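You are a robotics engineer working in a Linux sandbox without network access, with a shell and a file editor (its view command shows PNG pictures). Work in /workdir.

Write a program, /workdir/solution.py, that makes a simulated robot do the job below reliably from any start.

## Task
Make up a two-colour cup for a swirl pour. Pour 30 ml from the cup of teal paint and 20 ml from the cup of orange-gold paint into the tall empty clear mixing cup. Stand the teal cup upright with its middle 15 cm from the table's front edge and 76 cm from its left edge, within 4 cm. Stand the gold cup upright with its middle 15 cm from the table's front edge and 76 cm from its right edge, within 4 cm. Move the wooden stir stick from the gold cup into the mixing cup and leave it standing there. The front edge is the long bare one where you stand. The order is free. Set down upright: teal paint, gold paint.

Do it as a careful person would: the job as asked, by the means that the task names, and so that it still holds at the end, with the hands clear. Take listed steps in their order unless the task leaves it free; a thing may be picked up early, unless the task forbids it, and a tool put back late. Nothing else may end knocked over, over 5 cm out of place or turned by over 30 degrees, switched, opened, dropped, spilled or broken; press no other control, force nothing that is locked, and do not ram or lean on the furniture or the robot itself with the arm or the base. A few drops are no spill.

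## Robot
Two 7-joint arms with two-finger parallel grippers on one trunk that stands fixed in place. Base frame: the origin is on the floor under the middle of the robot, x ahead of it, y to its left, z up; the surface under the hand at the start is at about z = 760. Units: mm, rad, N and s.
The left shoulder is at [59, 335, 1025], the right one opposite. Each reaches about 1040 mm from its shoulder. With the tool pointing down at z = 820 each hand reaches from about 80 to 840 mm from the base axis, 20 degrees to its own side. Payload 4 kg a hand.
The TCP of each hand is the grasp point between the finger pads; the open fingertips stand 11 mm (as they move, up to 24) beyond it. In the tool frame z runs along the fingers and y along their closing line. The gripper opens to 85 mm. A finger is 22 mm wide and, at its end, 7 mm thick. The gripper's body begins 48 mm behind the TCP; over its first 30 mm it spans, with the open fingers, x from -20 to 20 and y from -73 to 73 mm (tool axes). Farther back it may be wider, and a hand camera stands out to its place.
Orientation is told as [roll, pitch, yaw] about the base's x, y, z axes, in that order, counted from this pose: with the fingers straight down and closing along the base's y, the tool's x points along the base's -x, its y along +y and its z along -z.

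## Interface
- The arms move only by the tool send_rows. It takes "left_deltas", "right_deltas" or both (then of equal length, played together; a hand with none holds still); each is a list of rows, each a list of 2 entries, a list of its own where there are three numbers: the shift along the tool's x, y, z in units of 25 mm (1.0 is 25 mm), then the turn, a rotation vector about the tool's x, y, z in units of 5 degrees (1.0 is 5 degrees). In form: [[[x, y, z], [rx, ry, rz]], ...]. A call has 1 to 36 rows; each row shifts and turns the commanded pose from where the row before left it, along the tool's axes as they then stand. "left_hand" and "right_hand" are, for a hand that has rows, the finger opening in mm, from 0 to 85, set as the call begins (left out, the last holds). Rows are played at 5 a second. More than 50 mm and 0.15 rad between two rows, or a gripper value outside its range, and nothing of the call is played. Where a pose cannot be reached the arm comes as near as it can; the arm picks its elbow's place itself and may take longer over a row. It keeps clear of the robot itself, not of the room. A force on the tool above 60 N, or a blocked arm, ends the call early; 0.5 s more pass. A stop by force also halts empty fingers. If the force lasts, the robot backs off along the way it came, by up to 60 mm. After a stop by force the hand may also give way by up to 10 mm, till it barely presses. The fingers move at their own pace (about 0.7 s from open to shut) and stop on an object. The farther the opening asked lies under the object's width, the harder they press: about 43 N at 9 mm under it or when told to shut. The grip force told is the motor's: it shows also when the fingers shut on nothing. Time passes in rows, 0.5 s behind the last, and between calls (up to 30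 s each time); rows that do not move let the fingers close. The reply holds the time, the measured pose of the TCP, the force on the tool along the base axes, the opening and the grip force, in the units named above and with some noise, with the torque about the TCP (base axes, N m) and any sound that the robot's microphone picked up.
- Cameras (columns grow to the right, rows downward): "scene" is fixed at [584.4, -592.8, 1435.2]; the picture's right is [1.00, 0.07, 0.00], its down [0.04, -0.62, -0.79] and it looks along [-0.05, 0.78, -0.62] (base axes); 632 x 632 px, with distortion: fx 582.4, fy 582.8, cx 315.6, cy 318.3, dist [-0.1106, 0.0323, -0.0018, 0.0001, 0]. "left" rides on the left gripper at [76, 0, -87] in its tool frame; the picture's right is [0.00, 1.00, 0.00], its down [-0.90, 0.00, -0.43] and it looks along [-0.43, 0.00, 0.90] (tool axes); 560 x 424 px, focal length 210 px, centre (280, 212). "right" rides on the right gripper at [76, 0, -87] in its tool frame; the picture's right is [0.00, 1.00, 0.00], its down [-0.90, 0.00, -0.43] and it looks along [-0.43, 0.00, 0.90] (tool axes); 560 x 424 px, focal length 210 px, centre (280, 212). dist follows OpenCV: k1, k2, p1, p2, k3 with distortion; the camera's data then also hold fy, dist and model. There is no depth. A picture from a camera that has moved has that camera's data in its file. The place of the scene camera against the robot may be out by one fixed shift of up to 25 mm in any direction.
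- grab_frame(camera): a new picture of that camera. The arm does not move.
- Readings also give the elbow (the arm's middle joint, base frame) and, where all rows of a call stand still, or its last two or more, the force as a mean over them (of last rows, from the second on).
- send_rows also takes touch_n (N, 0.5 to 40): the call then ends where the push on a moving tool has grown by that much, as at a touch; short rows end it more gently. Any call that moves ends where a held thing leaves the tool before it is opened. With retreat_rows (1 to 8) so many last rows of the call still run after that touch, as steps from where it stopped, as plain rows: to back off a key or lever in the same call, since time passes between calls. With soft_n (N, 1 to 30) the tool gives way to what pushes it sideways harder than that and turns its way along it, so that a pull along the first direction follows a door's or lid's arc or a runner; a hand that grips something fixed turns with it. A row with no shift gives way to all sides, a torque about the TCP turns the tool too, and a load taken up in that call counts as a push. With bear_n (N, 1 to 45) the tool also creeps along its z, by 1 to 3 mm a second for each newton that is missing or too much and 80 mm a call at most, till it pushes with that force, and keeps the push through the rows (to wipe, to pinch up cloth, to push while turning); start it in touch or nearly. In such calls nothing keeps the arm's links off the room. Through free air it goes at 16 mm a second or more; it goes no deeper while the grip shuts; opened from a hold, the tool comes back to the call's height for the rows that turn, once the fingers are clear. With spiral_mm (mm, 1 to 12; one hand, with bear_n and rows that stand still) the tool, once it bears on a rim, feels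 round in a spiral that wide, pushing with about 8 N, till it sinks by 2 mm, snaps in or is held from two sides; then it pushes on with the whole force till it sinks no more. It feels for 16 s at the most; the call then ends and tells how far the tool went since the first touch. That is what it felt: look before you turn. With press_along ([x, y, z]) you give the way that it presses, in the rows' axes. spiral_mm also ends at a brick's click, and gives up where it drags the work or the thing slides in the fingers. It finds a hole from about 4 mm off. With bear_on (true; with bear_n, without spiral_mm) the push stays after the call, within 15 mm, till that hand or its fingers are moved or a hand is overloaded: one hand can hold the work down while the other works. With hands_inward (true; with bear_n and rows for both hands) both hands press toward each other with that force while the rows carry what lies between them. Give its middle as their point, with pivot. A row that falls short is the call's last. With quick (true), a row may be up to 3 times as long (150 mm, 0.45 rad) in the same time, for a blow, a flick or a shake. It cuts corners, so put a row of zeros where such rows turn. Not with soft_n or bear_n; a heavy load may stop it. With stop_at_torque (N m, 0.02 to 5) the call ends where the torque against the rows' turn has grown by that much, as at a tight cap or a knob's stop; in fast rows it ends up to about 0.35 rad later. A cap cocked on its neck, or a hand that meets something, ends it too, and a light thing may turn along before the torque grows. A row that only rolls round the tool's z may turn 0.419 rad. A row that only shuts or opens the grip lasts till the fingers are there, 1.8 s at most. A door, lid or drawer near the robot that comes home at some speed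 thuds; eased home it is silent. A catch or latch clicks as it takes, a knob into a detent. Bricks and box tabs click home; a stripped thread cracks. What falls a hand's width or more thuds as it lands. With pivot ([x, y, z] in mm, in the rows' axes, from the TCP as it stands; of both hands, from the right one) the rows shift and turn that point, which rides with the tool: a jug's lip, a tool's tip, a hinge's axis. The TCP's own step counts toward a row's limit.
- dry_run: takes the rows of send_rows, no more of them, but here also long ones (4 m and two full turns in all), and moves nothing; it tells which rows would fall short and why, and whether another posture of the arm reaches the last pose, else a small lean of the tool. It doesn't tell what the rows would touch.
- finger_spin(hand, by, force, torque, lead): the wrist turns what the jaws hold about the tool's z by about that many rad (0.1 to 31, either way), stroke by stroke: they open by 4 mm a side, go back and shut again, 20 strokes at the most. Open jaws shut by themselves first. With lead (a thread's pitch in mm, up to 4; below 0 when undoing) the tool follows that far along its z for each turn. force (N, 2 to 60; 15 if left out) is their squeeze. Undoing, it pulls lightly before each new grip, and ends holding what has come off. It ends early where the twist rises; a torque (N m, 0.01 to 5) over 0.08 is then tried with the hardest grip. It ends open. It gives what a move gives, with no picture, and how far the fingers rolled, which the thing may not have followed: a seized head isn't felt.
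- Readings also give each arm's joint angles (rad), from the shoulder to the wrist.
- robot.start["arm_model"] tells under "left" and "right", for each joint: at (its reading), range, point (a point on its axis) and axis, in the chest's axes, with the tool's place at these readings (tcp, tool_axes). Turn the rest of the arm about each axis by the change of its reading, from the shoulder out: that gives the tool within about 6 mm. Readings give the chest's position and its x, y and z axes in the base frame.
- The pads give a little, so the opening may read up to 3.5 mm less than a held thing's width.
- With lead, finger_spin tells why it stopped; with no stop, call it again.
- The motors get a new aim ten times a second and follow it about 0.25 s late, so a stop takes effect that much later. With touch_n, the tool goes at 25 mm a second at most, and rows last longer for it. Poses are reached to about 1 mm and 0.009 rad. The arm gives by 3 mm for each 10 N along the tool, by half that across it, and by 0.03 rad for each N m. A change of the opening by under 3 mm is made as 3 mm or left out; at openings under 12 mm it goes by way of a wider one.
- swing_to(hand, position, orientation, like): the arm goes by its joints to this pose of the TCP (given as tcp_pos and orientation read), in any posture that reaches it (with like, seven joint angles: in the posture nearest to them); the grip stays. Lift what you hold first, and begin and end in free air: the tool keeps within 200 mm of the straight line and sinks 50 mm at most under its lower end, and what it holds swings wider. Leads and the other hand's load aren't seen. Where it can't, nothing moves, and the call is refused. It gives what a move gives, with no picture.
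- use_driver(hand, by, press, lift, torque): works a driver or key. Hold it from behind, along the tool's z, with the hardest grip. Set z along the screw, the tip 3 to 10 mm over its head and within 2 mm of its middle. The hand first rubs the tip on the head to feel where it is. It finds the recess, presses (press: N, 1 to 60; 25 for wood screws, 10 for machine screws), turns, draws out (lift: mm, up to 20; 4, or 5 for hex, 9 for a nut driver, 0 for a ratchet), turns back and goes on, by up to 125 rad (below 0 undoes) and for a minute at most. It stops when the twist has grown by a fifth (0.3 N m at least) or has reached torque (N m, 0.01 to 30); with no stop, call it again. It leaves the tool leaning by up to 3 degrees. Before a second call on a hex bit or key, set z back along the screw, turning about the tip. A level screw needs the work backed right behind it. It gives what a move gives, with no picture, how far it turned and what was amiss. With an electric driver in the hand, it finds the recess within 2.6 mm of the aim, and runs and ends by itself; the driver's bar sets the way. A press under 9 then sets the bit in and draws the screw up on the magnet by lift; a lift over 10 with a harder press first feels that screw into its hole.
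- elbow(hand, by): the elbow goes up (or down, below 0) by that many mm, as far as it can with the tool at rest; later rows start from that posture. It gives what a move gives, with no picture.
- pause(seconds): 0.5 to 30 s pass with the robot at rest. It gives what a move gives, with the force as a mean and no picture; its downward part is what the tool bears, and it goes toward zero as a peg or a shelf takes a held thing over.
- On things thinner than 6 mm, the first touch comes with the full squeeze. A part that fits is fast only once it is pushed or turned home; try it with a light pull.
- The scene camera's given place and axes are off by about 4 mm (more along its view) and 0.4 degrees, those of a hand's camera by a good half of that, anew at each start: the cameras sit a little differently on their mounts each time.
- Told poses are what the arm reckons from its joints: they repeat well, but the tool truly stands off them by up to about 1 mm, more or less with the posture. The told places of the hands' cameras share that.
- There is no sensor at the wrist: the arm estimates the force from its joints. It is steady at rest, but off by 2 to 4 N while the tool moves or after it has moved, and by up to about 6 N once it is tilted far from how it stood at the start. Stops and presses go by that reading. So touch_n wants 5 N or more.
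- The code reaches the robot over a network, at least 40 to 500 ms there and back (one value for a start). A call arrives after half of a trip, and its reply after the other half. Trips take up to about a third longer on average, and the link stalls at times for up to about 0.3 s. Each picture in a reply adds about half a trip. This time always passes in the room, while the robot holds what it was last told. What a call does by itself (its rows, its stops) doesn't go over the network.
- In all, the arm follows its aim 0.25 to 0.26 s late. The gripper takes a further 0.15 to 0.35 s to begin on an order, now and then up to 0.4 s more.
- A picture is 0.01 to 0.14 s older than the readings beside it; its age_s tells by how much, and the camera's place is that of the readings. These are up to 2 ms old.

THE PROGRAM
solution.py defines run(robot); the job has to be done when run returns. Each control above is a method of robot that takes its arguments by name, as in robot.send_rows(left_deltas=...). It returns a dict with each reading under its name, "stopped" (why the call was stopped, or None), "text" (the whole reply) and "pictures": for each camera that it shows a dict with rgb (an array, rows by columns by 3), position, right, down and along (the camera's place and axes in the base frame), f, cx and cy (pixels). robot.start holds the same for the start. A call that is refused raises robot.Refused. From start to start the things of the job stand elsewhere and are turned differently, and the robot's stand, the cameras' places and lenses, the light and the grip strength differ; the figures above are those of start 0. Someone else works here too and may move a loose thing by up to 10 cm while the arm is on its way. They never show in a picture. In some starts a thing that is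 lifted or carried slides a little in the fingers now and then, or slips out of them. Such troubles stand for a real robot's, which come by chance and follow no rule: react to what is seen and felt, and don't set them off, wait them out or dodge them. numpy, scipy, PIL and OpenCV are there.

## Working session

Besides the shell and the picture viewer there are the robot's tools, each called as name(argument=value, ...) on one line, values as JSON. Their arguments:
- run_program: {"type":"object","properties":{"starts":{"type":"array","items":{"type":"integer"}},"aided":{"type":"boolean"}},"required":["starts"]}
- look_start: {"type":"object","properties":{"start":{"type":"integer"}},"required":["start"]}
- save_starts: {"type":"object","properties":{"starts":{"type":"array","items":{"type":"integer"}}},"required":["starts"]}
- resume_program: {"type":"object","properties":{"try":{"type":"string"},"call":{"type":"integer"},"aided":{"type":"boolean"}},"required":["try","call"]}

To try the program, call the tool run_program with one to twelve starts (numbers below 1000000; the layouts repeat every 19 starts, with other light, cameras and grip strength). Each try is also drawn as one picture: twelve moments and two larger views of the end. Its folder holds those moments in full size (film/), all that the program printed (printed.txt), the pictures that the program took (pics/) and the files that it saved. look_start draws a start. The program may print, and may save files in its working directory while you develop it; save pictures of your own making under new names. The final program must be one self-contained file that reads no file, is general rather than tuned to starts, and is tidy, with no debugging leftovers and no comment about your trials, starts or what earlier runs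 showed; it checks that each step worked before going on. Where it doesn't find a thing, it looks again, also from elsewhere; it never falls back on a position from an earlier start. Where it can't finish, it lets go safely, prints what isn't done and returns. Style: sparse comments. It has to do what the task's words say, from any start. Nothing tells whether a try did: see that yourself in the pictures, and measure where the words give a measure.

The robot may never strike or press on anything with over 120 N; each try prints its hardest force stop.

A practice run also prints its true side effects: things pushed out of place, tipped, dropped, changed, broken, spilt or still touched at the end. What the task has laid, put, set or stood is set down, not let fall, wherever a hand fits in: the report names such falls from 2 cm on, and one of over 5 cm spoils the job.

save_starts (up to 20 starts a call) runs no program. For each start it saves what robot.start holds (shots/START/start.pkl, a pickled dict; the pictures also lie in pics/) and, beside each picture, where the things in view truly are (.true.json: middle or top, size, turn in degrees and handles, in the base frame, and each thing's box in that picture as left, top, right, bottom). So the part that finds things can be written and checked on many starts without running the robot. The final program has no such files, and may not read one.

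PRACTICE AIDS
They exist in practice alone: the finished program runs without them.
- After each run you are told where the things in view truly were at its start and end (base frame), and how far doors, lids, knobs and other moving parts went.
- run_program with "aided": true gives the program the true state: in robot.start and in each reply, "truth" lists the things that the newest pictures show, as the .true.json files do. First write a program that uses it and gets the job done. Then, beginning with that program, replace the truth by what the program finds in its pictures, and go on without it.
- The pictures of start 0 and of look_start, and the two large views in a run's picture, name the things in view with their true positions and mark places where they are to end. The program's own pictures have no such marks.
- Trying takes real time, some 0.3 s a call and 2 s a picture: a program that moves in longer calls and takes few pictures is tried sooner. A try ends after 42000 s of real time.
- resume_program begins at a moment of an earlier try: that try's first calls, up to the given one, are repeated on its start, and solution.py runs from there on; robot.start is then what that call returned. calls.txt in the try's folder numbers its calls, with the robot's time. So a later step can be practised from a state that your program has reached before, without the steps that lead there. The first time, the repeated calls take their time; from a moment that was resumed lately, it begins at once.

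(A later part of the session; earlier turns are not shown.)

run_program(starts=[5,14,116,217,318,9], aided=true)

```text
start 5: the program ran to its end; ended at 293 s after 186 calls; force stops 0; side effects: stick teal is still touched; picture: runs/013_start5/film.png
truly, at the start (base frame, mm): teal paint cup middle [721.0, 104.0, 806.0], turned -90.0 degrees; empty mixing cup middle [557.0, -46.0, 806.0], turned 179.0 degrees; bare table front top [367.0, -50.0, 760.0], turned -90.0 degrees; gold paint cup middle [733.0, -180.0, 806.0], turned -90.0 degrees; gold stir stick middle [731.0, -161.0, 831.0], turned -173.0 degrees; small riser cup middle [620.0, 670.0, 788.0], turned -90.0 degrees; small riser cup middle [620.0, 500.0, 788.0], turned -90.0 degrees; blank canvas middle [705.0, 585.0, 819.0], turned -90.0 degrees; drip tray middle [705.0, 585.0, 773.0], turned -90.0 degrees; small riser cup middle [790.0, 670.0, 788.0], turned -90.0 degrees
truly, at the end (base frame, mm): teal paint cup middle [388.0, 97.0, 804.0], turned -29.0 degrees; empty mixing cup middle [557.0, -46.0, 806.0], turned 179.0 degrees; bare table front top [367.0, -50.0, 760.0], turned -90.0 degrees; gold paint cup middle [733.0, -180.0, 806.0], turned -90.0 degrees; gold stir stick middle [731.0, -161.0, 831.0], turned -173.0 degrees; cup pour top [557.0, -46.0, 766.0], turned 179.0 degrees; teal stir stick middle [556.0, 339.0, 968.0], turned 150.0 degrees; small riser cup middle [620.0, 500.0, 788.0], turned -90.0 degrees; copper stir stick middle [716.0, 223.0, 830.0], turned -168.0 degrees; copper paint cup middle [719.0, 205.0, 806.0], turned -90.0 degrees; blank canvas middle [705.0, 585.0, 819.0], turned -90.0 degrees; small riser cup middle [790.0, 500.0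, 788.0], turned -90.0 degrees; violet paint cup middle [726.0, 6.0, 806.0], turned -90.0 degrees; violet stir stick middle [732.0, 23.0, 830.0], turned 161.0 degrees; drip tray middle [705.0, 585.0, 773.0], turned -90.0 degrees; berry stir stick middle [723.0, -69.0, 831.0], turned -171.0 degrees
truly, parts that move: kitchen scale tare button slides from 0 (shut) to 2 (open) mm: -0 at the start, -0 to -0 on the way, -0 at the end; spinner switch turns from -12 (shut) to 12 (open) degrees: -12 at the start, -12 to -12 on the way, -12 at the end; spinner plate turns from 0 (shut) to 360 (open) degrees: -0 at the start, -0 to -0 on the way, -0 at the end; teal bottle lid turns from 0 (shut) to 150 (open) degrees: 0 at the start, 0 to 0 on the way, 0 at the end
teal stick 1.7 21.6
POUR teal 71.0 stance 40 -1 t48 46
POUR teal 74.0 stance 40 -1 t48 48
60.5:62.4/0.2 61.2/2.3 | 59.5:61.2/1.5 60.5/4.0! | 59.5:61.2/1.4 60.7/2.7!! | 59.5:60.7/1.4 60.7/2.2 | 59.5:61.2/1.2 60.5/2.2! | 58.5:60.5/1.7 60.0/3.6 | 58.5:60.5/1.5 60.0/3.3
[4 0 7]t1f2.4 [5 0 7]t0f4.1 [5 0 9]t6f1.7 down [4 0 6]t0f1.9 [3 0 6]t1f1.8 [ 5 -1  6]t4f2.9 [5 0 5]t4f3.3
[2.9, 0.7, 0.7, 0.3, 0.5, 0.2, 0.5]
all last):
  File "solution.py", line 393, in run
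    try: job.run()
         ~~~~~~~^^
  File "solution.py", line 383, in run
    arm.go(drawn_back(arm.goal, 80, 90), step=25)
    ~~~~~~^^^^^^^^^^^^^^^^^^^^^^^^^^^^^^^^^^^^^^^
  File "solution.py", line 88, in go
    self.play(between([self.goal, *poses], step, angle), width)
    ~~~~~~~~~^^^^^^^^^^^^^^^^^^^^^^^^^^^^^^^^^^^^^^^^^^^^^^^^^^
  File "solution.py", line 85, in play
    raise Trouble(f"the {self.name} hand did not get where it was sent: {self.reply['stopped']}")
<run_path>.Trouble: the right hand did not get where it was sent: None
 ['60.5:62.4/0.2 61.2/2.3', '59.5:61.2/1.5 60.5/4.0!', '59.5:61.2/1.4 60.7/2.7!!', '59.5:60.7/1.4 60.7/2.2', '59.5:61.2/1.2 60.5/2.2!', '58.5:60.5/1.7 60.0/3.6', '58.5:60.5/1.5 60.0/3.3'] ['[4 0 7]t1f2.4', '[5 0 7]t0f4.1', '[5 0 9]t6f1.7', 'down', '[4 0 6]t0f1.9', '[3 0 6]t1f1.8', '[ 5 -1  6]t4f2.9', '[5 0 5]t4f3.3']

start 14: the program ran to its end; ended at 604 s after 374 calls; force stops 0; side effects: cup gold broken; picture: runs/013_start14/film.png
truly, at the start (base frame, mm): teal paint cup middle [821.0, 154.0, 806.0], turned -90.0 degrees; empty mixing cup middle [698.0, -17.0, 806.0], turned 134.0 degrees; bare table front top [467.0, 0.0, 760.0], turned -90.0 degrees; gold paint cup middle [834.0, -130.0, 806.0], turned -90.0 degrees; gold stir stick middle [831.0, -111.0, 831.0], turned -173.0 degrees; cup pour top [698.0, -17.0, 766.0], turned 134.0 degrees
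truly, at the end (base frame, mm): teal paint cup middle [490.0, 151.0, 804.0], turned -27.0 degrees; empty mixing cup middle [698.0, -17.0, 806.0], turned 134.0 degrees; bare table front top [467.0, 0.0, 760.0], turned -90.0 degrees; gold paint cup middle [489.0, -151.0, 804.0], turned -28.0 degrees; gold stir stick middle [711.0, -2.0, 832.0], turned 141.0 degrees; cup pour top [698.0, -17.0, 766.0], turned 134.0 degrees; teal stir stick middle [502.0, 165.0, 828.0], turned 136.0 degrees; copper stir stick middle [816.0, 273.0, 830.0], turned -169.0 degrees; white stir stick middle [823.0, -248.0, 825.0], turned -103.0 degrees; copper paint cup middle [819.0, 255.0, 806.0], turned -90.0 degrees; measuring jug middle [847.0, -265.0, 822.0], turned 133.0 degrees; kitchen scale middle [725.0, -500.0, 771.0], turned -90.0 degrees; kitchen scale tare button middle [639.0, -555.0, 781.0], slid to -0.0 (shut 0.0, open 2.0); small riser cup middle [720.0, 550.0, 788.0], turned -90.0 degrees; violet stir stick middle [832.0, 73.0, 830.0], turned 161.0 degrees; violet paint cup middle [826.0, 56.0, 806.0], turned -90.0 degrees
truly, parts that move: kitchen scale tare button slides from 0 (shut) to 2 (open) mm: -0 at the start, -0 to -0 on the way, -0 at the end; spinner switch turns from -12 (shut) to 12 (open) degrees: -12 at the start, -12 to -12 on the way, -12 at the end; spinner plate turns from 0 (shut) to 360 (open) degrees: -0 at the start, -0 to -0 on the way, -0 at the end; teal bottle lid turns from 0 (shut) to 150 (open) degrees: 0 at the start, 0 to 0 on the way, 0 at the end; gold bottle lid turns from 0 (shut) to 150 (open) degrees: 0 at the start, 0 to 0 on the way, 0 at the end
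teal stick 1.6 32.7
POUR teal 71.0 stance 40 -1 t48 48
POUR teal 71.0 stance 40 -1 t48 48
60.5:61.6/1.3 61.3/1.9 | 59.5:61.3/1.0 60.5/3.2 | 59.5:61.3/1.2 60.5/3.3 | 59.5:61.6/1.4 60.5/3.0 | 56.5:58.9/0.1 58.3/1.1! | 56.5:58.3/0.5 58.1/1.8 | 56.5:58.9/0.1 58.1/0.8
[4 0 8]t2f1.9 [4 0 7]t3f3.2 [6 0 7]t7f2.5 [5 0 6]t0f3.6 [4 0 6]t0f0.6 [4 1 6]t0f1.8 [4 0 6]t0f0.8
[2.1, 0.4, 0.3, 0.4, 0.4, 0.1, 1.1]
teal over 50 [-1.  0.  0.] 24
gold stick 1.6 33.1
POUR gold 73.0 stance 10 1 t48 48
POUR gold 76.0 stance 10 1 t48 48
56.5:58.9/0.4 58.3/1.1! | 56.5:59.1/0.1 57.5/0.1! | 56.5:58.3/0.0 57.5/0.1 | 56.5:58.3/0.0 57.5/0.1 | 56.5:58.3/0.0 57.5/0.0 | 56.5:58.3/0.2 57.5/0.1 | 56.5:58.3/0.1 57.5/0.1
[5 0 8]t0f0.6 [-1  0  9]t1f1.0 [-1  0  7]t1f1.0 [-1 -1  8]t2f0.2 [-2  0  7]t2f0.6 [-2  0  6]t3f1.2 [-1  0  7]t2f0.6
[1.5, 0.3, 0.3, 0.6, 0.6, 1.4, 0.7]
gold over 50 [-1. -1. -3.] 24

start 116: the program ran to its end; ended at 258 s after 176 calls; force stops 0; side effects: cup teal broken; stick teal is still touched; picture: runs/013_start116/film.png
truly, at the start (base frame, mm): teal paint cup middle [721.0, 104.0, 806.0], turned -90.0 degrees; empty mixing cup middle [551.0, -65.0, 806.0], turned 175.0 degrees; bare table front top [367.0, -50.0, 760.0], turned -90.0 degrees; gold paint cup middle [733.0, -180.0, 806.0], turned -90.0 degrees; gold stir stick middle [731.0, -161.0, 831.0], turned -173.0 degrees; cup pour top [551.0, -65.0, 766.0], turned 175.0 degrees
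truly, at the end (base frame, mm): teal paint cup middle [390.0, 99.0, 804.0], turned -27.0 degrees; empty mixing cup middle [551.0, -65.0, 806.0], turned 175.0 degrees; bare table front top [367.0, -50.0, 760.0], turned -90.0 degrees; gold paint cup middle [733.0, -180.0, 806.0], turned -90.0 degrees; gold stir stick middle [731.0, -161.0, 831.0], turned -173.0 degrees; cup pour top [551.0, -65.0, 766.0], turned 175.0 degrees; teal stir stick middle [556.0, 339.0, 968.0], turned 150.0 degrees; small riser cup middle [620.0, 500.0, 788.0], turned -90.0 degrees; copper stir stick middle [716.0, 223.0, 830.0], turned -168.0 degrees; copper paint cup middle [719.0, 205.0, 806.0], turned -90.0 degrees; blank canvas middle [705.0, 585.0, 819.0], turned -90.0 degrees; small riser cup middle [790.0, 500.0, 788.0], turned -90.0 degrees; violet paint cup middle [726.0, 6.0, 806.0], turned -90.0 degrees; violet stir stick middle [732.0, 23.0, 830.0], turned 161.0 degrees; drip tray middle [705.0, 585.0, 773.0], turned -90.0 degrees; berry stir stick middle [723.0, -69.0, 831.0], turned -171.0 degrees
truly, parts that move: kitchen scale tare button slides from 0 (shut) to 2 (open) mm: -0 at the start, -0 to -0 on the way, -0 at the end; spinner switch turns from -12 (shut) to 12 (open) degrees: -12 at the start, -12 to -12 on the way, -12 at the end; spinner plate turns from 0 (shut) to 360 (open) degrees: -0 at the start, -0 to -0 on the way, -0 at the end; teal bottle lid turns from 0 (shut) to 150 (open) degrees: 0 at the start, 0 to 0 on the way, 0 at the end
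teal stick 1.5 34.2
POUR teal 71.0 stance 30 -1 t48 46
POUR teal 71.0 stance 30 -1 t48 46
56.5:59.2/0.4 57.5/0.0!! | 56.5:58.8/0.0 57.5/0.0 | 56.5:58.8/0.2 57.5/0.1 | 56.5:58.8/0.0 57.5/0.0 | 56.5:58.8/0.1 57.5/0.1 | 56.5:58.8/0.0 57.5/0.1 | 56.5:58.8/0.1 57.5/0.0
[0 1 9]t1f0.9 [0 1 8]t1f0.8 [-1  0  8]t3f0.7 [0 0 8]t1f0.1 [-1  0  8]t2f1.1 [-1  0  7]t2f1.0 [-1  0  7]t2f0.8
[1.2, 0.3, 0.6, 0.8, 0.1, 0.5, 0.5]
all last):
  File "solution.py", line 393, in run
    try: job.run()
         ~~~~~~~^^
  File "solution.py", line 383, in run
    arm.go(drawn_back(arm.goal, 80, 90), step=25)
    ~~~~~~^^^^^^^^^^^^^^^^^^^^^^^^^^^^^^^^^^^^^^^
  File "solution.py", line 88, in go
    self.play(between([self.goal, *poses], step, angle), width)
    ~~~~~~~~~^^^^^^^^^^^^^^^^^^^^^^^^^^^^^^^^^^^^^^^^^^^^^^^^^^
  File "solution.py", line 85, in play
    raise Trouble(f"the {self.name} hand did not get where it was sent: {self.reply['stopped']}")
<run_path>.Trouble: the right hand did not get where it was sent: None
 ['56.5:59.2/0.4 57.5/0.0!!', '56.5:58.8/0.0 57.5/0.0', '56.5:58.8/0.2 57.5/0.1', '56.5:58.8/0.0 57.5/0.0', '56.5:58.8/0.1 57.5/0.1', '56.5:58.8/0.0 57.5/0.1', '56.5:58.8/0.1 57.5/0.0'] ['[0 1 9]t1f0.9', '[0 1 8]t1f0.8', '[-1  0  8]t3f0.7', '[0 0 8]t1f0.1', '[-1  0  8]t2f1.1', '[-1  0  7]t2f1.0', '[-1  0  7]t2f0.8']

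start 217: the program ran to its end; ended at 400 s after 269 calls; force stops 0; side effects: cup teal broken; cup gold broken; stick gold is still touched; cup gold is still touched; cup gold was dropped, not set down; picture: runs/013_start217/film.png
truly, at the start (base frame, mm): teal paint cup middle [771.0, 154.0, 806.0], turned -90.0 degrees; empty mixing cup middle [614.0, 17.0, 806.0], turned 97.0 degrees; bare table front top [417.0, 0.0, 760.0], turned -90.0 degrees; gold paint cup middle [784.0, -130.0, 806.0], turned -90.0 degrees; gold stir stick middle [781.0, -111.0, 831.0], turned -173.0 degrees; cup pour top [614.0, 17.0, 766.0], turned 97.0 degrees; teal stir stick middle [773.0, 174.0, 831.0], turned 176.0 degrees; copper stir stick middle [766.0, 274.0, 831.0], turned -169.0 degrees
truly, at the end (base frame, mm): teal paint cup middle [439.0, 148.0, 804.0], turned -28.0 degrees; empty mixing cup middle [614.0, 17.0, 806.0], turned 97.0 degrees; bare table front top [417.0, 0.0, 760.0], turned -90.0 degrees; gold paint cup middle [606.0, -62.0, 802.0], turned -68.0 degrees; gold stir stick middle [606.0, 388.0, 966.0], turned 150.0 degrees; cup pour top [614.0, 17.0, 766.0], turned 97.0 degrees; berry stir stick middle [773.0, -20.0, 830.0], turned -170.0 degrees; berry paint cup middle [776.0, -39.0, 806.0], turned -90.0 degrees; violet paint cup middle [776.0, 56.0, 806.0], turned -90.0 degrees; violet stir stick middle [782.0, 73.0, 830.0], turned 161.0 degrees; white stir stick middle [773.0, -248.0, 825.0], turned -103.0 degrees; measuring jug middle [797.0, -265.0, 822.0], turned 133.0 degrees; berry paint bottle middle [892.0, -49.0, 778.0], turned -84.0 degrees; small riser cup middle [670.0, 550.0, 788.0], turned -90.0 degrees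; copper paint jar middle [892.0, 8.0, 787.0], turned -88.0 degrees; gold paint bottle middle [895.0, -145.0, 778.0], turned -88.0 degrees
truly, parts that move: kitchen scale tare button slides from 0 (shut) to 2 (open) mm: -0 at the start, -0 to -0 on the way, -0 at the end; spinner switch turns from -12 (shut) to 12 (open) degrees: -12 at the start, -12 to -12 on the way, -12 at the end; spinner plate turns from 0 (shut) to 360 (open) degrees: -0 at the start, -0 to -0 on the way, -0 at the end; teal bottle lid turns from 0 (shut) to 150 (open) degrees: 0 at the start, 0 to 0 on the way, 0 at the end; gold bottle lid turns from 0 (shut) to 150 (open) degrees: 0 at the start, 0 to 0 on the way, 0 at the end
teal stick 1.6 25.9
POUR teal 69.0 stance 40 -1 t48 45
POUR teal 70.0 stance 40 -1 t48 47
56.5:58.5/1.0 58.0/1.3!! | 56.5:59.3/0.1 57.2/0.1! | 56.5:58.5/0.2 57.2/0.1 | 56.5:58.5/0.0 57.2/0.0 | 56.5:58.5/0.0 57.2/0.1 | 56.5:58.5/0.0 57.2/0.1 | 56.5:58.5/0.1 57.2/0.0
[5 0 7]t0f1.9 [-2  0  9]t1f0.3 [-2  1  8]t3f1.3 [-1  0  8]t1f0.8 [-3  0  8]t4f0.4 [-2  0  6]t4f0.7 [-2  0  7]t4f0.9
[2.7, 0.9, 0.5, 0.6, 0.4, 0.2, 1.4]
teal over 50 [ 0. -1. -3.] 24
gold stick 1.6 25.3
Traceback (most recent call last):
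  File "solution.py", line 393, in run
    try: job.run()
         ~~~~~~~^^
  File "solution.py", line 377, in run
    self.pour(colour, tilt)
    ~~~~~~~~~^^^^^^^^^^^^^^
  File "solution.py", line 340, in pour
    arm.play(P([48] * 3 + list(np.arange(44, -1, -4))))
    ~~~~~~~~^^^^^^^^^^^^^^^^^^^^^^^^^^^^^^^^^^^^^^^^^^^
  File "solution.py", line 85, in play
    raise Trouble(f"the {self.name} hand did not get where it was sent: {self.reply['stopped']}")
<run_path>.Trouble: the right hand did not get where it was sent: None
 ['59.5:61.1/0.8 60.3/4.2', '56.5:59.3/0.8 58.0/0.0!!', '56.5:59.3/0.1 58.0/0.1'] ['[6 0 9]t3f2.8', '[-5  0 10]t4f0.5']

start 318: the program ran to its end; ended at 101 s after 54 calls; force stops 0; side effects: cup teal is still touched; stick teal is still touched; picture: runs/013_start318/film.png
truly, at the start (base frame, mm): teal paint cup middle [821.0, 154.0, 806.0], turned -90.0 degrees; empty mixing cup middle [698.0, -17.0, 806.0], turned 134.0 degrees; bare table front top [467.0, 0.0, 760.0], turned -90.0 degrees; gold paint cup middle [834.0, -130.0, 806.0], turned -90.0 degrees; gold stir stick middle [831.0, -111.0, 831.0], turned -173.0 degrees; cup pour top [698.0, -17.0, 766.0], turned 134.0 degrees
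truly, at the end (base frame, mm): teal paint cup middle [490.0, 152.0, 804.0], turned -21.0 degrees; empty mixing cup middle [698.0, -17.0, 806.0], turned 134.0 degrees; bare table front top [467.0, 0.0, 760.0], turned -90.0 degrees; gold paint cup middle [834.0, -130.0, 806.0], turned -90.0 degrees; gold stir stick middle [831.0, -111.0, 831.0], turned -173.0 degrees; cup pour top [698.0, -17.0, 766.0], turned 134.0 degrees; teal stir stick middle [658.0, 388.0, 969.0], turned 150.0 degrees; small riser cup middle [720.0, 550.0, 788.0], turned -90.0 degrees; copper stir stick middle [816.0, 273.0, 830.0], turned -168.0 degrees; copper paint cup middle [819.0, 255.0, 806.0], turned -90.0 degrees; blank canvas middle [805.0, 635.0, 819.0], turned -90.0 degrees; violet paint cup middle [826.0, 56.0, 806.0], turned -90.0 degrees; small riser cup middle [890.0, 550.0, 788.0], turned -90.0 degrees; violet stir stick middle [832.0, 73.0, 830.0], turned 161.0 degrees; drip tray middle [805.0, 635.0, 773.0], turned -90.0 degrees; berry stir stick middle [823.0, -19.0, 831.0], turned -171.0 degrees
truly, parts that move: kitchen scale tare button slides from 0 (shut) to 2 (open) mm: -0 at the start, -0 to -0 on the way, -0 at the end; spinner switch turns from -12 (shut) to 12 (open) degrees: -12 at the start, -12 to -12 on the way, -12 at the end; spinner plate turns from 0 (shut) to 360 (open) degrees: -0 at the start, -0 to -0 on the way, -0 at the end; teal bottle lid turns from 0 (shut) to 150 (open) degrees: 0 at the start, 0 to 0 on the way, 0 at the end
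teal stick 1.5 29.2
 in weigh
    arm.go(hold_pose(self.goals[colour], 70, 860), step=5)
    ~~~~~~^^^^^^^^^^^^^^^^^^^^^^^^^^^^^^^^^^^^^^^^^^^^^^^^
  File "solution.py", line 88, in go
    self.play(between([self.goal, *poses], step, angle), width)
    ~~~~~~~~~^^^^^^^^^^^^^^^^^^^^^^^^^^^^^^^^^^^^^^^^^^^^^^^^^^
  File "solution.py", line 85, in play
    raise Trouble(f"the {self.name} hand did not get where it was sent: {self.reply['stopped']}")
<run_path>.Trouble: the right hand did not get where it was sent: stopped in row 1 (right hand): the held thing left the tool; the commanded pose is now the measured one
 ['59.5:61.2/1.6 60.8/3.7', '60.5:62.0/1.0 58.5/24.8'] ['[3 0 7]t0f4.1']

start 9: the program ran to its end; ended at 386 s after 266 calls; force stops 0; side effects: cup gold is still touched; stick gold is still touched; picture: runs/013_start9/film.png
truly, at the start (base frame, mm): teal paint cup middle [771.0, 154.0, 806.0], turned -90.0 degrees; empty mixing cup middle [624.0, -18.0, 806.0], turned 49.0 degrees; bare table front top [417.0, 0.0, 760.0], turned -90.0 degrees; gold paint cup middle [784.0, -130.0, 806.0], turned -90.0 degrees; gold stir stick middle [781.0, -111.0, 831.0], turned -173.0 degrees; cup pour top [624.0, -18.0, 766.0], turned 49.0 degrees
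truly, at the end (base frame, mm): teal paint cup middle [441.0, 150.0, 804.0], turned -29.0 degrees; empty mixing cup middle [624.0, -18.0, 806.0], turned 49.0 degrees; bare table front top [417.0, 0.0, 760.0], turned -90.0 degrees; gold paint cup middle [684.0, -488.0, 824.0], turned -56.0 degrees; gold stir stick middle [604.0, 387.0, 965.0], turned 151.0 degrees; cup pour top [624.0, -18.0, 766.0], turned 49.0 degrees; kitchen scale middle [675.0, -500.0, 771.0], turned -90.0 degrees; measuring jug middle [797.0, -265.0, 822.0], turned 133.0 degrees; white stir stick middle [774.0, -247.0, 825.0], turned -103.0 degrees; spinner plate middle [715.0, -760.0, 819.0], turned to -0.0 degrees (shut 0.0, open 360.0); paint spinner middle [715.0, -760.0, 815.0], turned -90.0 degrees; small riser cup middle [670.0, 550.0, 788.0], turned -90.0 degrees; copper stir stick middle [766.0, 273.0, 830.0], turned -169.0 degrees; copper paint cup middle [769.0, 255.0, 806.0], turned -90.0 degrees; blank canvas middle [755.0, 635.0, 819.0], turned -90.0 degrees; small riser cup middle [840.0, 550.0, 788.0], turned -90.0 degrees
truly, parts that move: kitchen scale tare button slides from 0 (shut) to 2 (open) mm: -0 at the start, -0 to -0 on the way, -0 at the end; spinner switch turns from -12 (shut) to 12 (open) degrees: -12 at the start, -12 to -12 on the way, -12 at the end; spinner plate turns from 0 (shut) to 360 (open) degrees: -0 at the start, -0 to -0 on the way, -0 at the end; teal bottle lid turns from 0 (shut) to 150 (open) degrees: 0 at the start, 0 to 0 on the way, 0 at the end; gold bottle lid turns from 0 (shut) to 150 (open) degrees: 0 at the start, 0 to 0 on the way, 0 at the end
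teal stick 1.6 13.2
POUR teal 67.0 stance 40 -1 t48 50
POUR teal 70.0 stance 40 -1 t48 49
58.5:60.4/0.3 59.5/2.3!! | 58.5:60.4/0.7 59.5/2.3! | 57.5:59.5/1.5 59.2/3.0 | 57.5:59.5/1.3 59.2/3.3! | 57.5:59.2/1.6 58.8/3.5 | 56.5:58.8/0.9 58.8/1.5! | 56.5:59.2/0.5 58.3/0.5!
[4 1 7]t1f2.7 [4 0 6]t2f2.5 [ 5  1 13]t10f2.1 [4 0 7]t0f3.3 [4 0 6]t4f3.0 [3 0 8]t6f1.4 [4 0 6]t1f0.8
[4.1, 0.7, 0.5, 0.9, 0.7, 1.0, 0.6]
teal over 50 [-1.  0. -1.] 24
gold stick 1.6 13.7
h(colour)
    ~~~~~~~~~~^^^^^^^^
  File "solution.py", line 320, in weigh
    arm.go(via[2], step=6)
    ~~~~~~^^^^^^^^^^^^^^^^
  File "solution.py", line 88, in go
    self.play(between([self.goal, *poses], step, angle), width)
    ~~~~~~~~~^^^^^^^^^^^^^^^^^^^^^^^^^^^^^^^^^^^^^^^^^^^^^^^^^^
  File "solution.py", line 85, in play
    raise Trouble(f"the {self.name} hand did not get where it was sent: {self.reply['stopped']}")
<run_path>.Trouble: the right hand did not get where it was sent: stopped in row 3 (right hand): the held thing left the tool; the commanded pose is now the measured one
 ['59.5:61.6/1.1 61.2/3.1', '59.5:61.2/0.5 60.8/2.5', '60.5:61.9/1.1 60.0/16.7'] ['[3 0 6]t0f2.3', '[4 0 7]t1f2.2']
```

```bash
cd /workdir; ls; ls runs | tail -50; wc -l dev/*.py; cat dev/core.py
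```

```text
dev
pics
runs
shots
solution.py
start0
002_start0
003_start0
004_start0
005_start0
006_start1
006_start2
006_start4
007_start0
007_start1
007_start3
007_start5
007_start6
007_start7
008_start10
008_start11
008_start12
008_start13
008_start5
008_start7
008_start8
008_start9
009_start13
010_start13
010_start14
010_start4
010_start9
011_start116
011_start14
011_start15
011_start217
011_start318
011_start5
012_start318
013_start116
013_start14
013_start217
013_start318
013_start5
013_start9
   90 dev/base.py
  217 dev/cal.py
   33 dev/cam.py
  178 dev/core.py
   29 dev/e1.py
   57 dev/e2.py
   26 dev/e3.py
   74 dev/e4.py
   55 dev/e5.py
  102 dev/e6.py
   71 dev/e7.py
   13 dev/e8.py
   32 dev/e9.py
   29 dev/geo.py
   15 dev/mont.py
   25 dev/opt1.py
   15 dev/opt2.py
   18 dev/opt3.py
   18 dev/scales.py
 1097 total
import numpy as np
import cv2
from scipy import ndimage, optimize
from scipy.spatial.transform import Rotation as Rot

rad = np.radians
UP = np.array([0.0, 0.0, 1.0])
TOOL_DOWN = np.diag([-1.0, 1.0, -1.0])
SIDE = {'left': 1, 'right': -1}
ELBOW_UP = [0.3, 0.3, 0.2, 2.2, 0.0, -0.4, 0.0]

TABLE_Z, MAT_Z, RIM_Z, RIM_R = 760.0, 762.0, 850.0, 36.5
DIP, GRIP_DEPTH, GRIP_BACK = 20.0, 48.0, 7.0
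POUR_ANGLE = 80.0
STICK_LENGTH, STICK_LEAN = 150.0, 30.0


class Trouble(Exception):
    pass


def unit(v):
    return np.asarray(v, float) / np.linalg.norm(v)


def level(azimuth):
    return np.array([np.cos(rad(azimuth)), np.sin(rad(azimuth)), 0.0])


def at(xy, z):
    return np.array([xy[0], xy[1], z], float)


def turn(axis, degrees):
    return Rot.from_rotvec(unit(axis) * rad(degrees)).as_matrix()


def aim(heading, dip=DIP):
    """Tool axes with the fingers along a heading, dipped below level, the camera on top."""
    z = level(heading) * np.cos(rad(dip)) - UP * np.sin(rad(dip))
    y = level(heading - 90)
    return np.column_stack([np.cross(y, z), y, z])


def between(poses, step, angle):
    """The poses after the first, filled in so that no step is longer than asked."""
    out = []
    for (p0, R0), (p1, R1) in zip(poses, poses[1:]):
        w = Rot.from_matrix(R1 @ R0.T).as_rotvec()
        n = max(1, int(np.ceil(max(np.linalg.norm(p1 - p0) / step, np.linalg.norm(w) / rad(angle)) - 1e-6)))
        s = np.arange(1, n + 1)[:, None] / n
        out += zip(p0 + s * (p1 - p0), Rot.from_rotvec(s * w).as_matrix() @ R0)
    return out


class Arm:
    def __init__(self, robot, name):
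        self.robot, self.name, self.side = robot, name, SIDE[name]
        self.reply = robot.start
        self.goal = self.pose()

    def read(self, key):
        return self.reply[f'{self.name}_{key}']

    def pose(self):
        return (np.array(self.read('tcp_pos'), float),
                Rot.from_euler('xyz', self.read('orientation')).as_matrix() @ TOOL_DOWN)

    def rows(self, poses):
        rows = [[(R0.T @ (p1 - p0) / 25).tolist(), (Rot.from_matrix(R0.T @ R1).as_rotvec() / rad(5)).tolist()]
                for (p0, R0), (p1, R1) in zip([self.goal] + poses, poses)]
        return {f'{self.name}_deltas': rows}

    def reaches(self, poses):
        return 'every row is in reach' in self.robot.dry_run(**self.rows(list(poses)))['text']

    def play(self, poses, width=None):
        grip = {} if width is None else {f'{self.name}_hand': float(width)}
        for i in range(0, len(poses), 36):
            part = poses[i:i + 36]
            self.reply = self.robot.send_rows(**self.rows(part), **grip)
            self.goal = part[-1]
            if self.reply['stopped'] or np.linalg.norm(self.pose()[0] - self.goal[0]) > 8:
                self.goal = self.pose()
                raise Trouble(f"the {self.name} hand did not get where it was sent: {self.reply['stopped']}")

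    def go(self, *poses, step=35.0, angle=7.0, width=None):
        self.play(between([self.goal, *poses], step, angle), width)

    def grip(self, width):
        """Sets the fingers; a light touch may come and go while they close, which is no fault."""
        for _ in range(3):
            try:
                return self.play([self.goal] * 2, width)
            except Trouble:
                self.flags = getattr(self, 'flags', 0) + 1

    def settle(self):
        """Counts the next move from where the hand really is."""
        self.reply = self.robot.pause(seconds=0.5)
        self.drift = np.round(self.pose()[0] - self.goal[0], 1)
        self.goal = self.pose()

    def swing(self, p, R, like=ELBOW_UP):
        angles = Rot.from_matrix(R @ TOOL_DOWN).as_euler('xyz')
        self.reply = self.robot.swing_to(hand=self.name, position=list(map(float, p)),
                                         orientation=angles.tolist(), like=list(like))
        self.goal = self.pose()


# Heights and radii of what stands on the table; a stick may lean out of its cup to any side.
BARE_CUP = ([762, 846, 847, 850], [23.5, 34.5, 36.5, 36.5])
STICK_CUP = ([762, 846, 847, 852, 896], [23.5, 34.5, 36.5, 38, 62])
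JUG = ([762, 882], [44, 61])


def hand_spheres(width, cup=False):
    """The hand, and a held cup, as spheres (x, y, z, radius) in the tool frame."""
    j, tip = width / 2, np.interp(width, [0, 30, 64, 85], [24, 22.5, 17, 11])
    half = [(x, j + 5, tip - d, 6) for x in (-6, 6) for d in (6, 15, 24, 33)]
    half += [(x, y, tip - d, 10) for x in (-5, 5) for y, d in ((j + 10, 48), (j + 22, 54), (j / 2 + 44, 76), (60, 100))]
    half += [(0, 0, z, 41) for z in range(-100, -270, -28)]
    half += [(0, 0, -290, 56), (0, 0, -325, 56), (85, 0, -101, 22), (56, 28, -154, 26), (-38, 0, -103, 24)]
    if cup:
        half += [(*(RIM_IN_TOOL - aim(0)[2] * d), r) for d, r in ((8, 37), (35, 31), (62, 26))]
    half = np.array(half, float)
    return np.vstack([half, half * [1, -1, 1, 1]])


def clearance(poses, spheres, obstacles):
    P = np.array([p + spheres[:, :3] @ R.T for p, R in poses])
    gap = np.inf
    for xy, (heights, radii) in obstacles:
        beside = np.linalg.norm(P[..., :2] - xy, axis=-1) - np.interp(P[..., 2], heights, radii)
        above = np.maximum(P[..., 2] - heights[-1], 0)
        gap = min(gap, (np.hypot(np.maximum(beside, 0), above) - spheres[:, 3]).min())
    return gap


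RIM_IN_TOOL = aim(0)[2] * GRIP_DEPTH + [0, 0, GRIP_BACK]


def hold_pose(xy, heading, rim_z):
    R = aim(heading)
    return at(xy, rim_z) - R @ RIM_IN_TOOL, R


def peer_pose(xy, heading):
    """Just short of a cup, with its whole rim and the far edge of its paint in view."""
    return at(xy, RIM_Z - 18) - level(heading) * 52, aim(heading, 25)


def drawn_back(pose, distance, rise=0.0):
    return pose[0] - pose[1][:, 2] * distance + UP * rise, pose[1]


def pour_pose(mix, heading, side, tilt):
    """The lip rises over the mixing cup's middle as the cup tilts, then sinks as far as the fingers allow."""
    way, R = level(heading + side * POUR_ANGLE), aim(heading)
    lip_in_tool = RIM_IN_TOOL + R.T @ way * RIM_R
    lip = at(mix, RIM_Z + np.interp(tilt, [0, 25, 50, 60, 70, 85], [8, 54, 54, 43, 36, 29]))
    lip += way * np.interp(tilt, [0, 50], [-70, 4])
    R = turn(np.cross(UP, way), tilt) @ R
    return lip - R @ lip_in_tool, R


def stick_axes(azimuth, lean):
    """Columns: across the blade, through it, and along it towards its top."""
    along = level(azimuth) * np.sin(rad(lean)) + UP * np.cos(rad(lean))
    across = level(azimuth - 90)
    return np.column_stack([across, np.cross(along, across), along])


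def pinch_pose(top, axes, slant):
    """The pads on the blade's faces; the fingers come down at a slant within the blade's plane."""
    z = axes[:, 0] * np.cos(rad(slant)) - axes[:, 2] * np.sin(rad(slant))
    y = -axes[:, 1] if slant <= 90 else axes[:, 1]
    return top - axes[:, 2] * 6, np.column_stack([np.cross(y, z), y, z])
```

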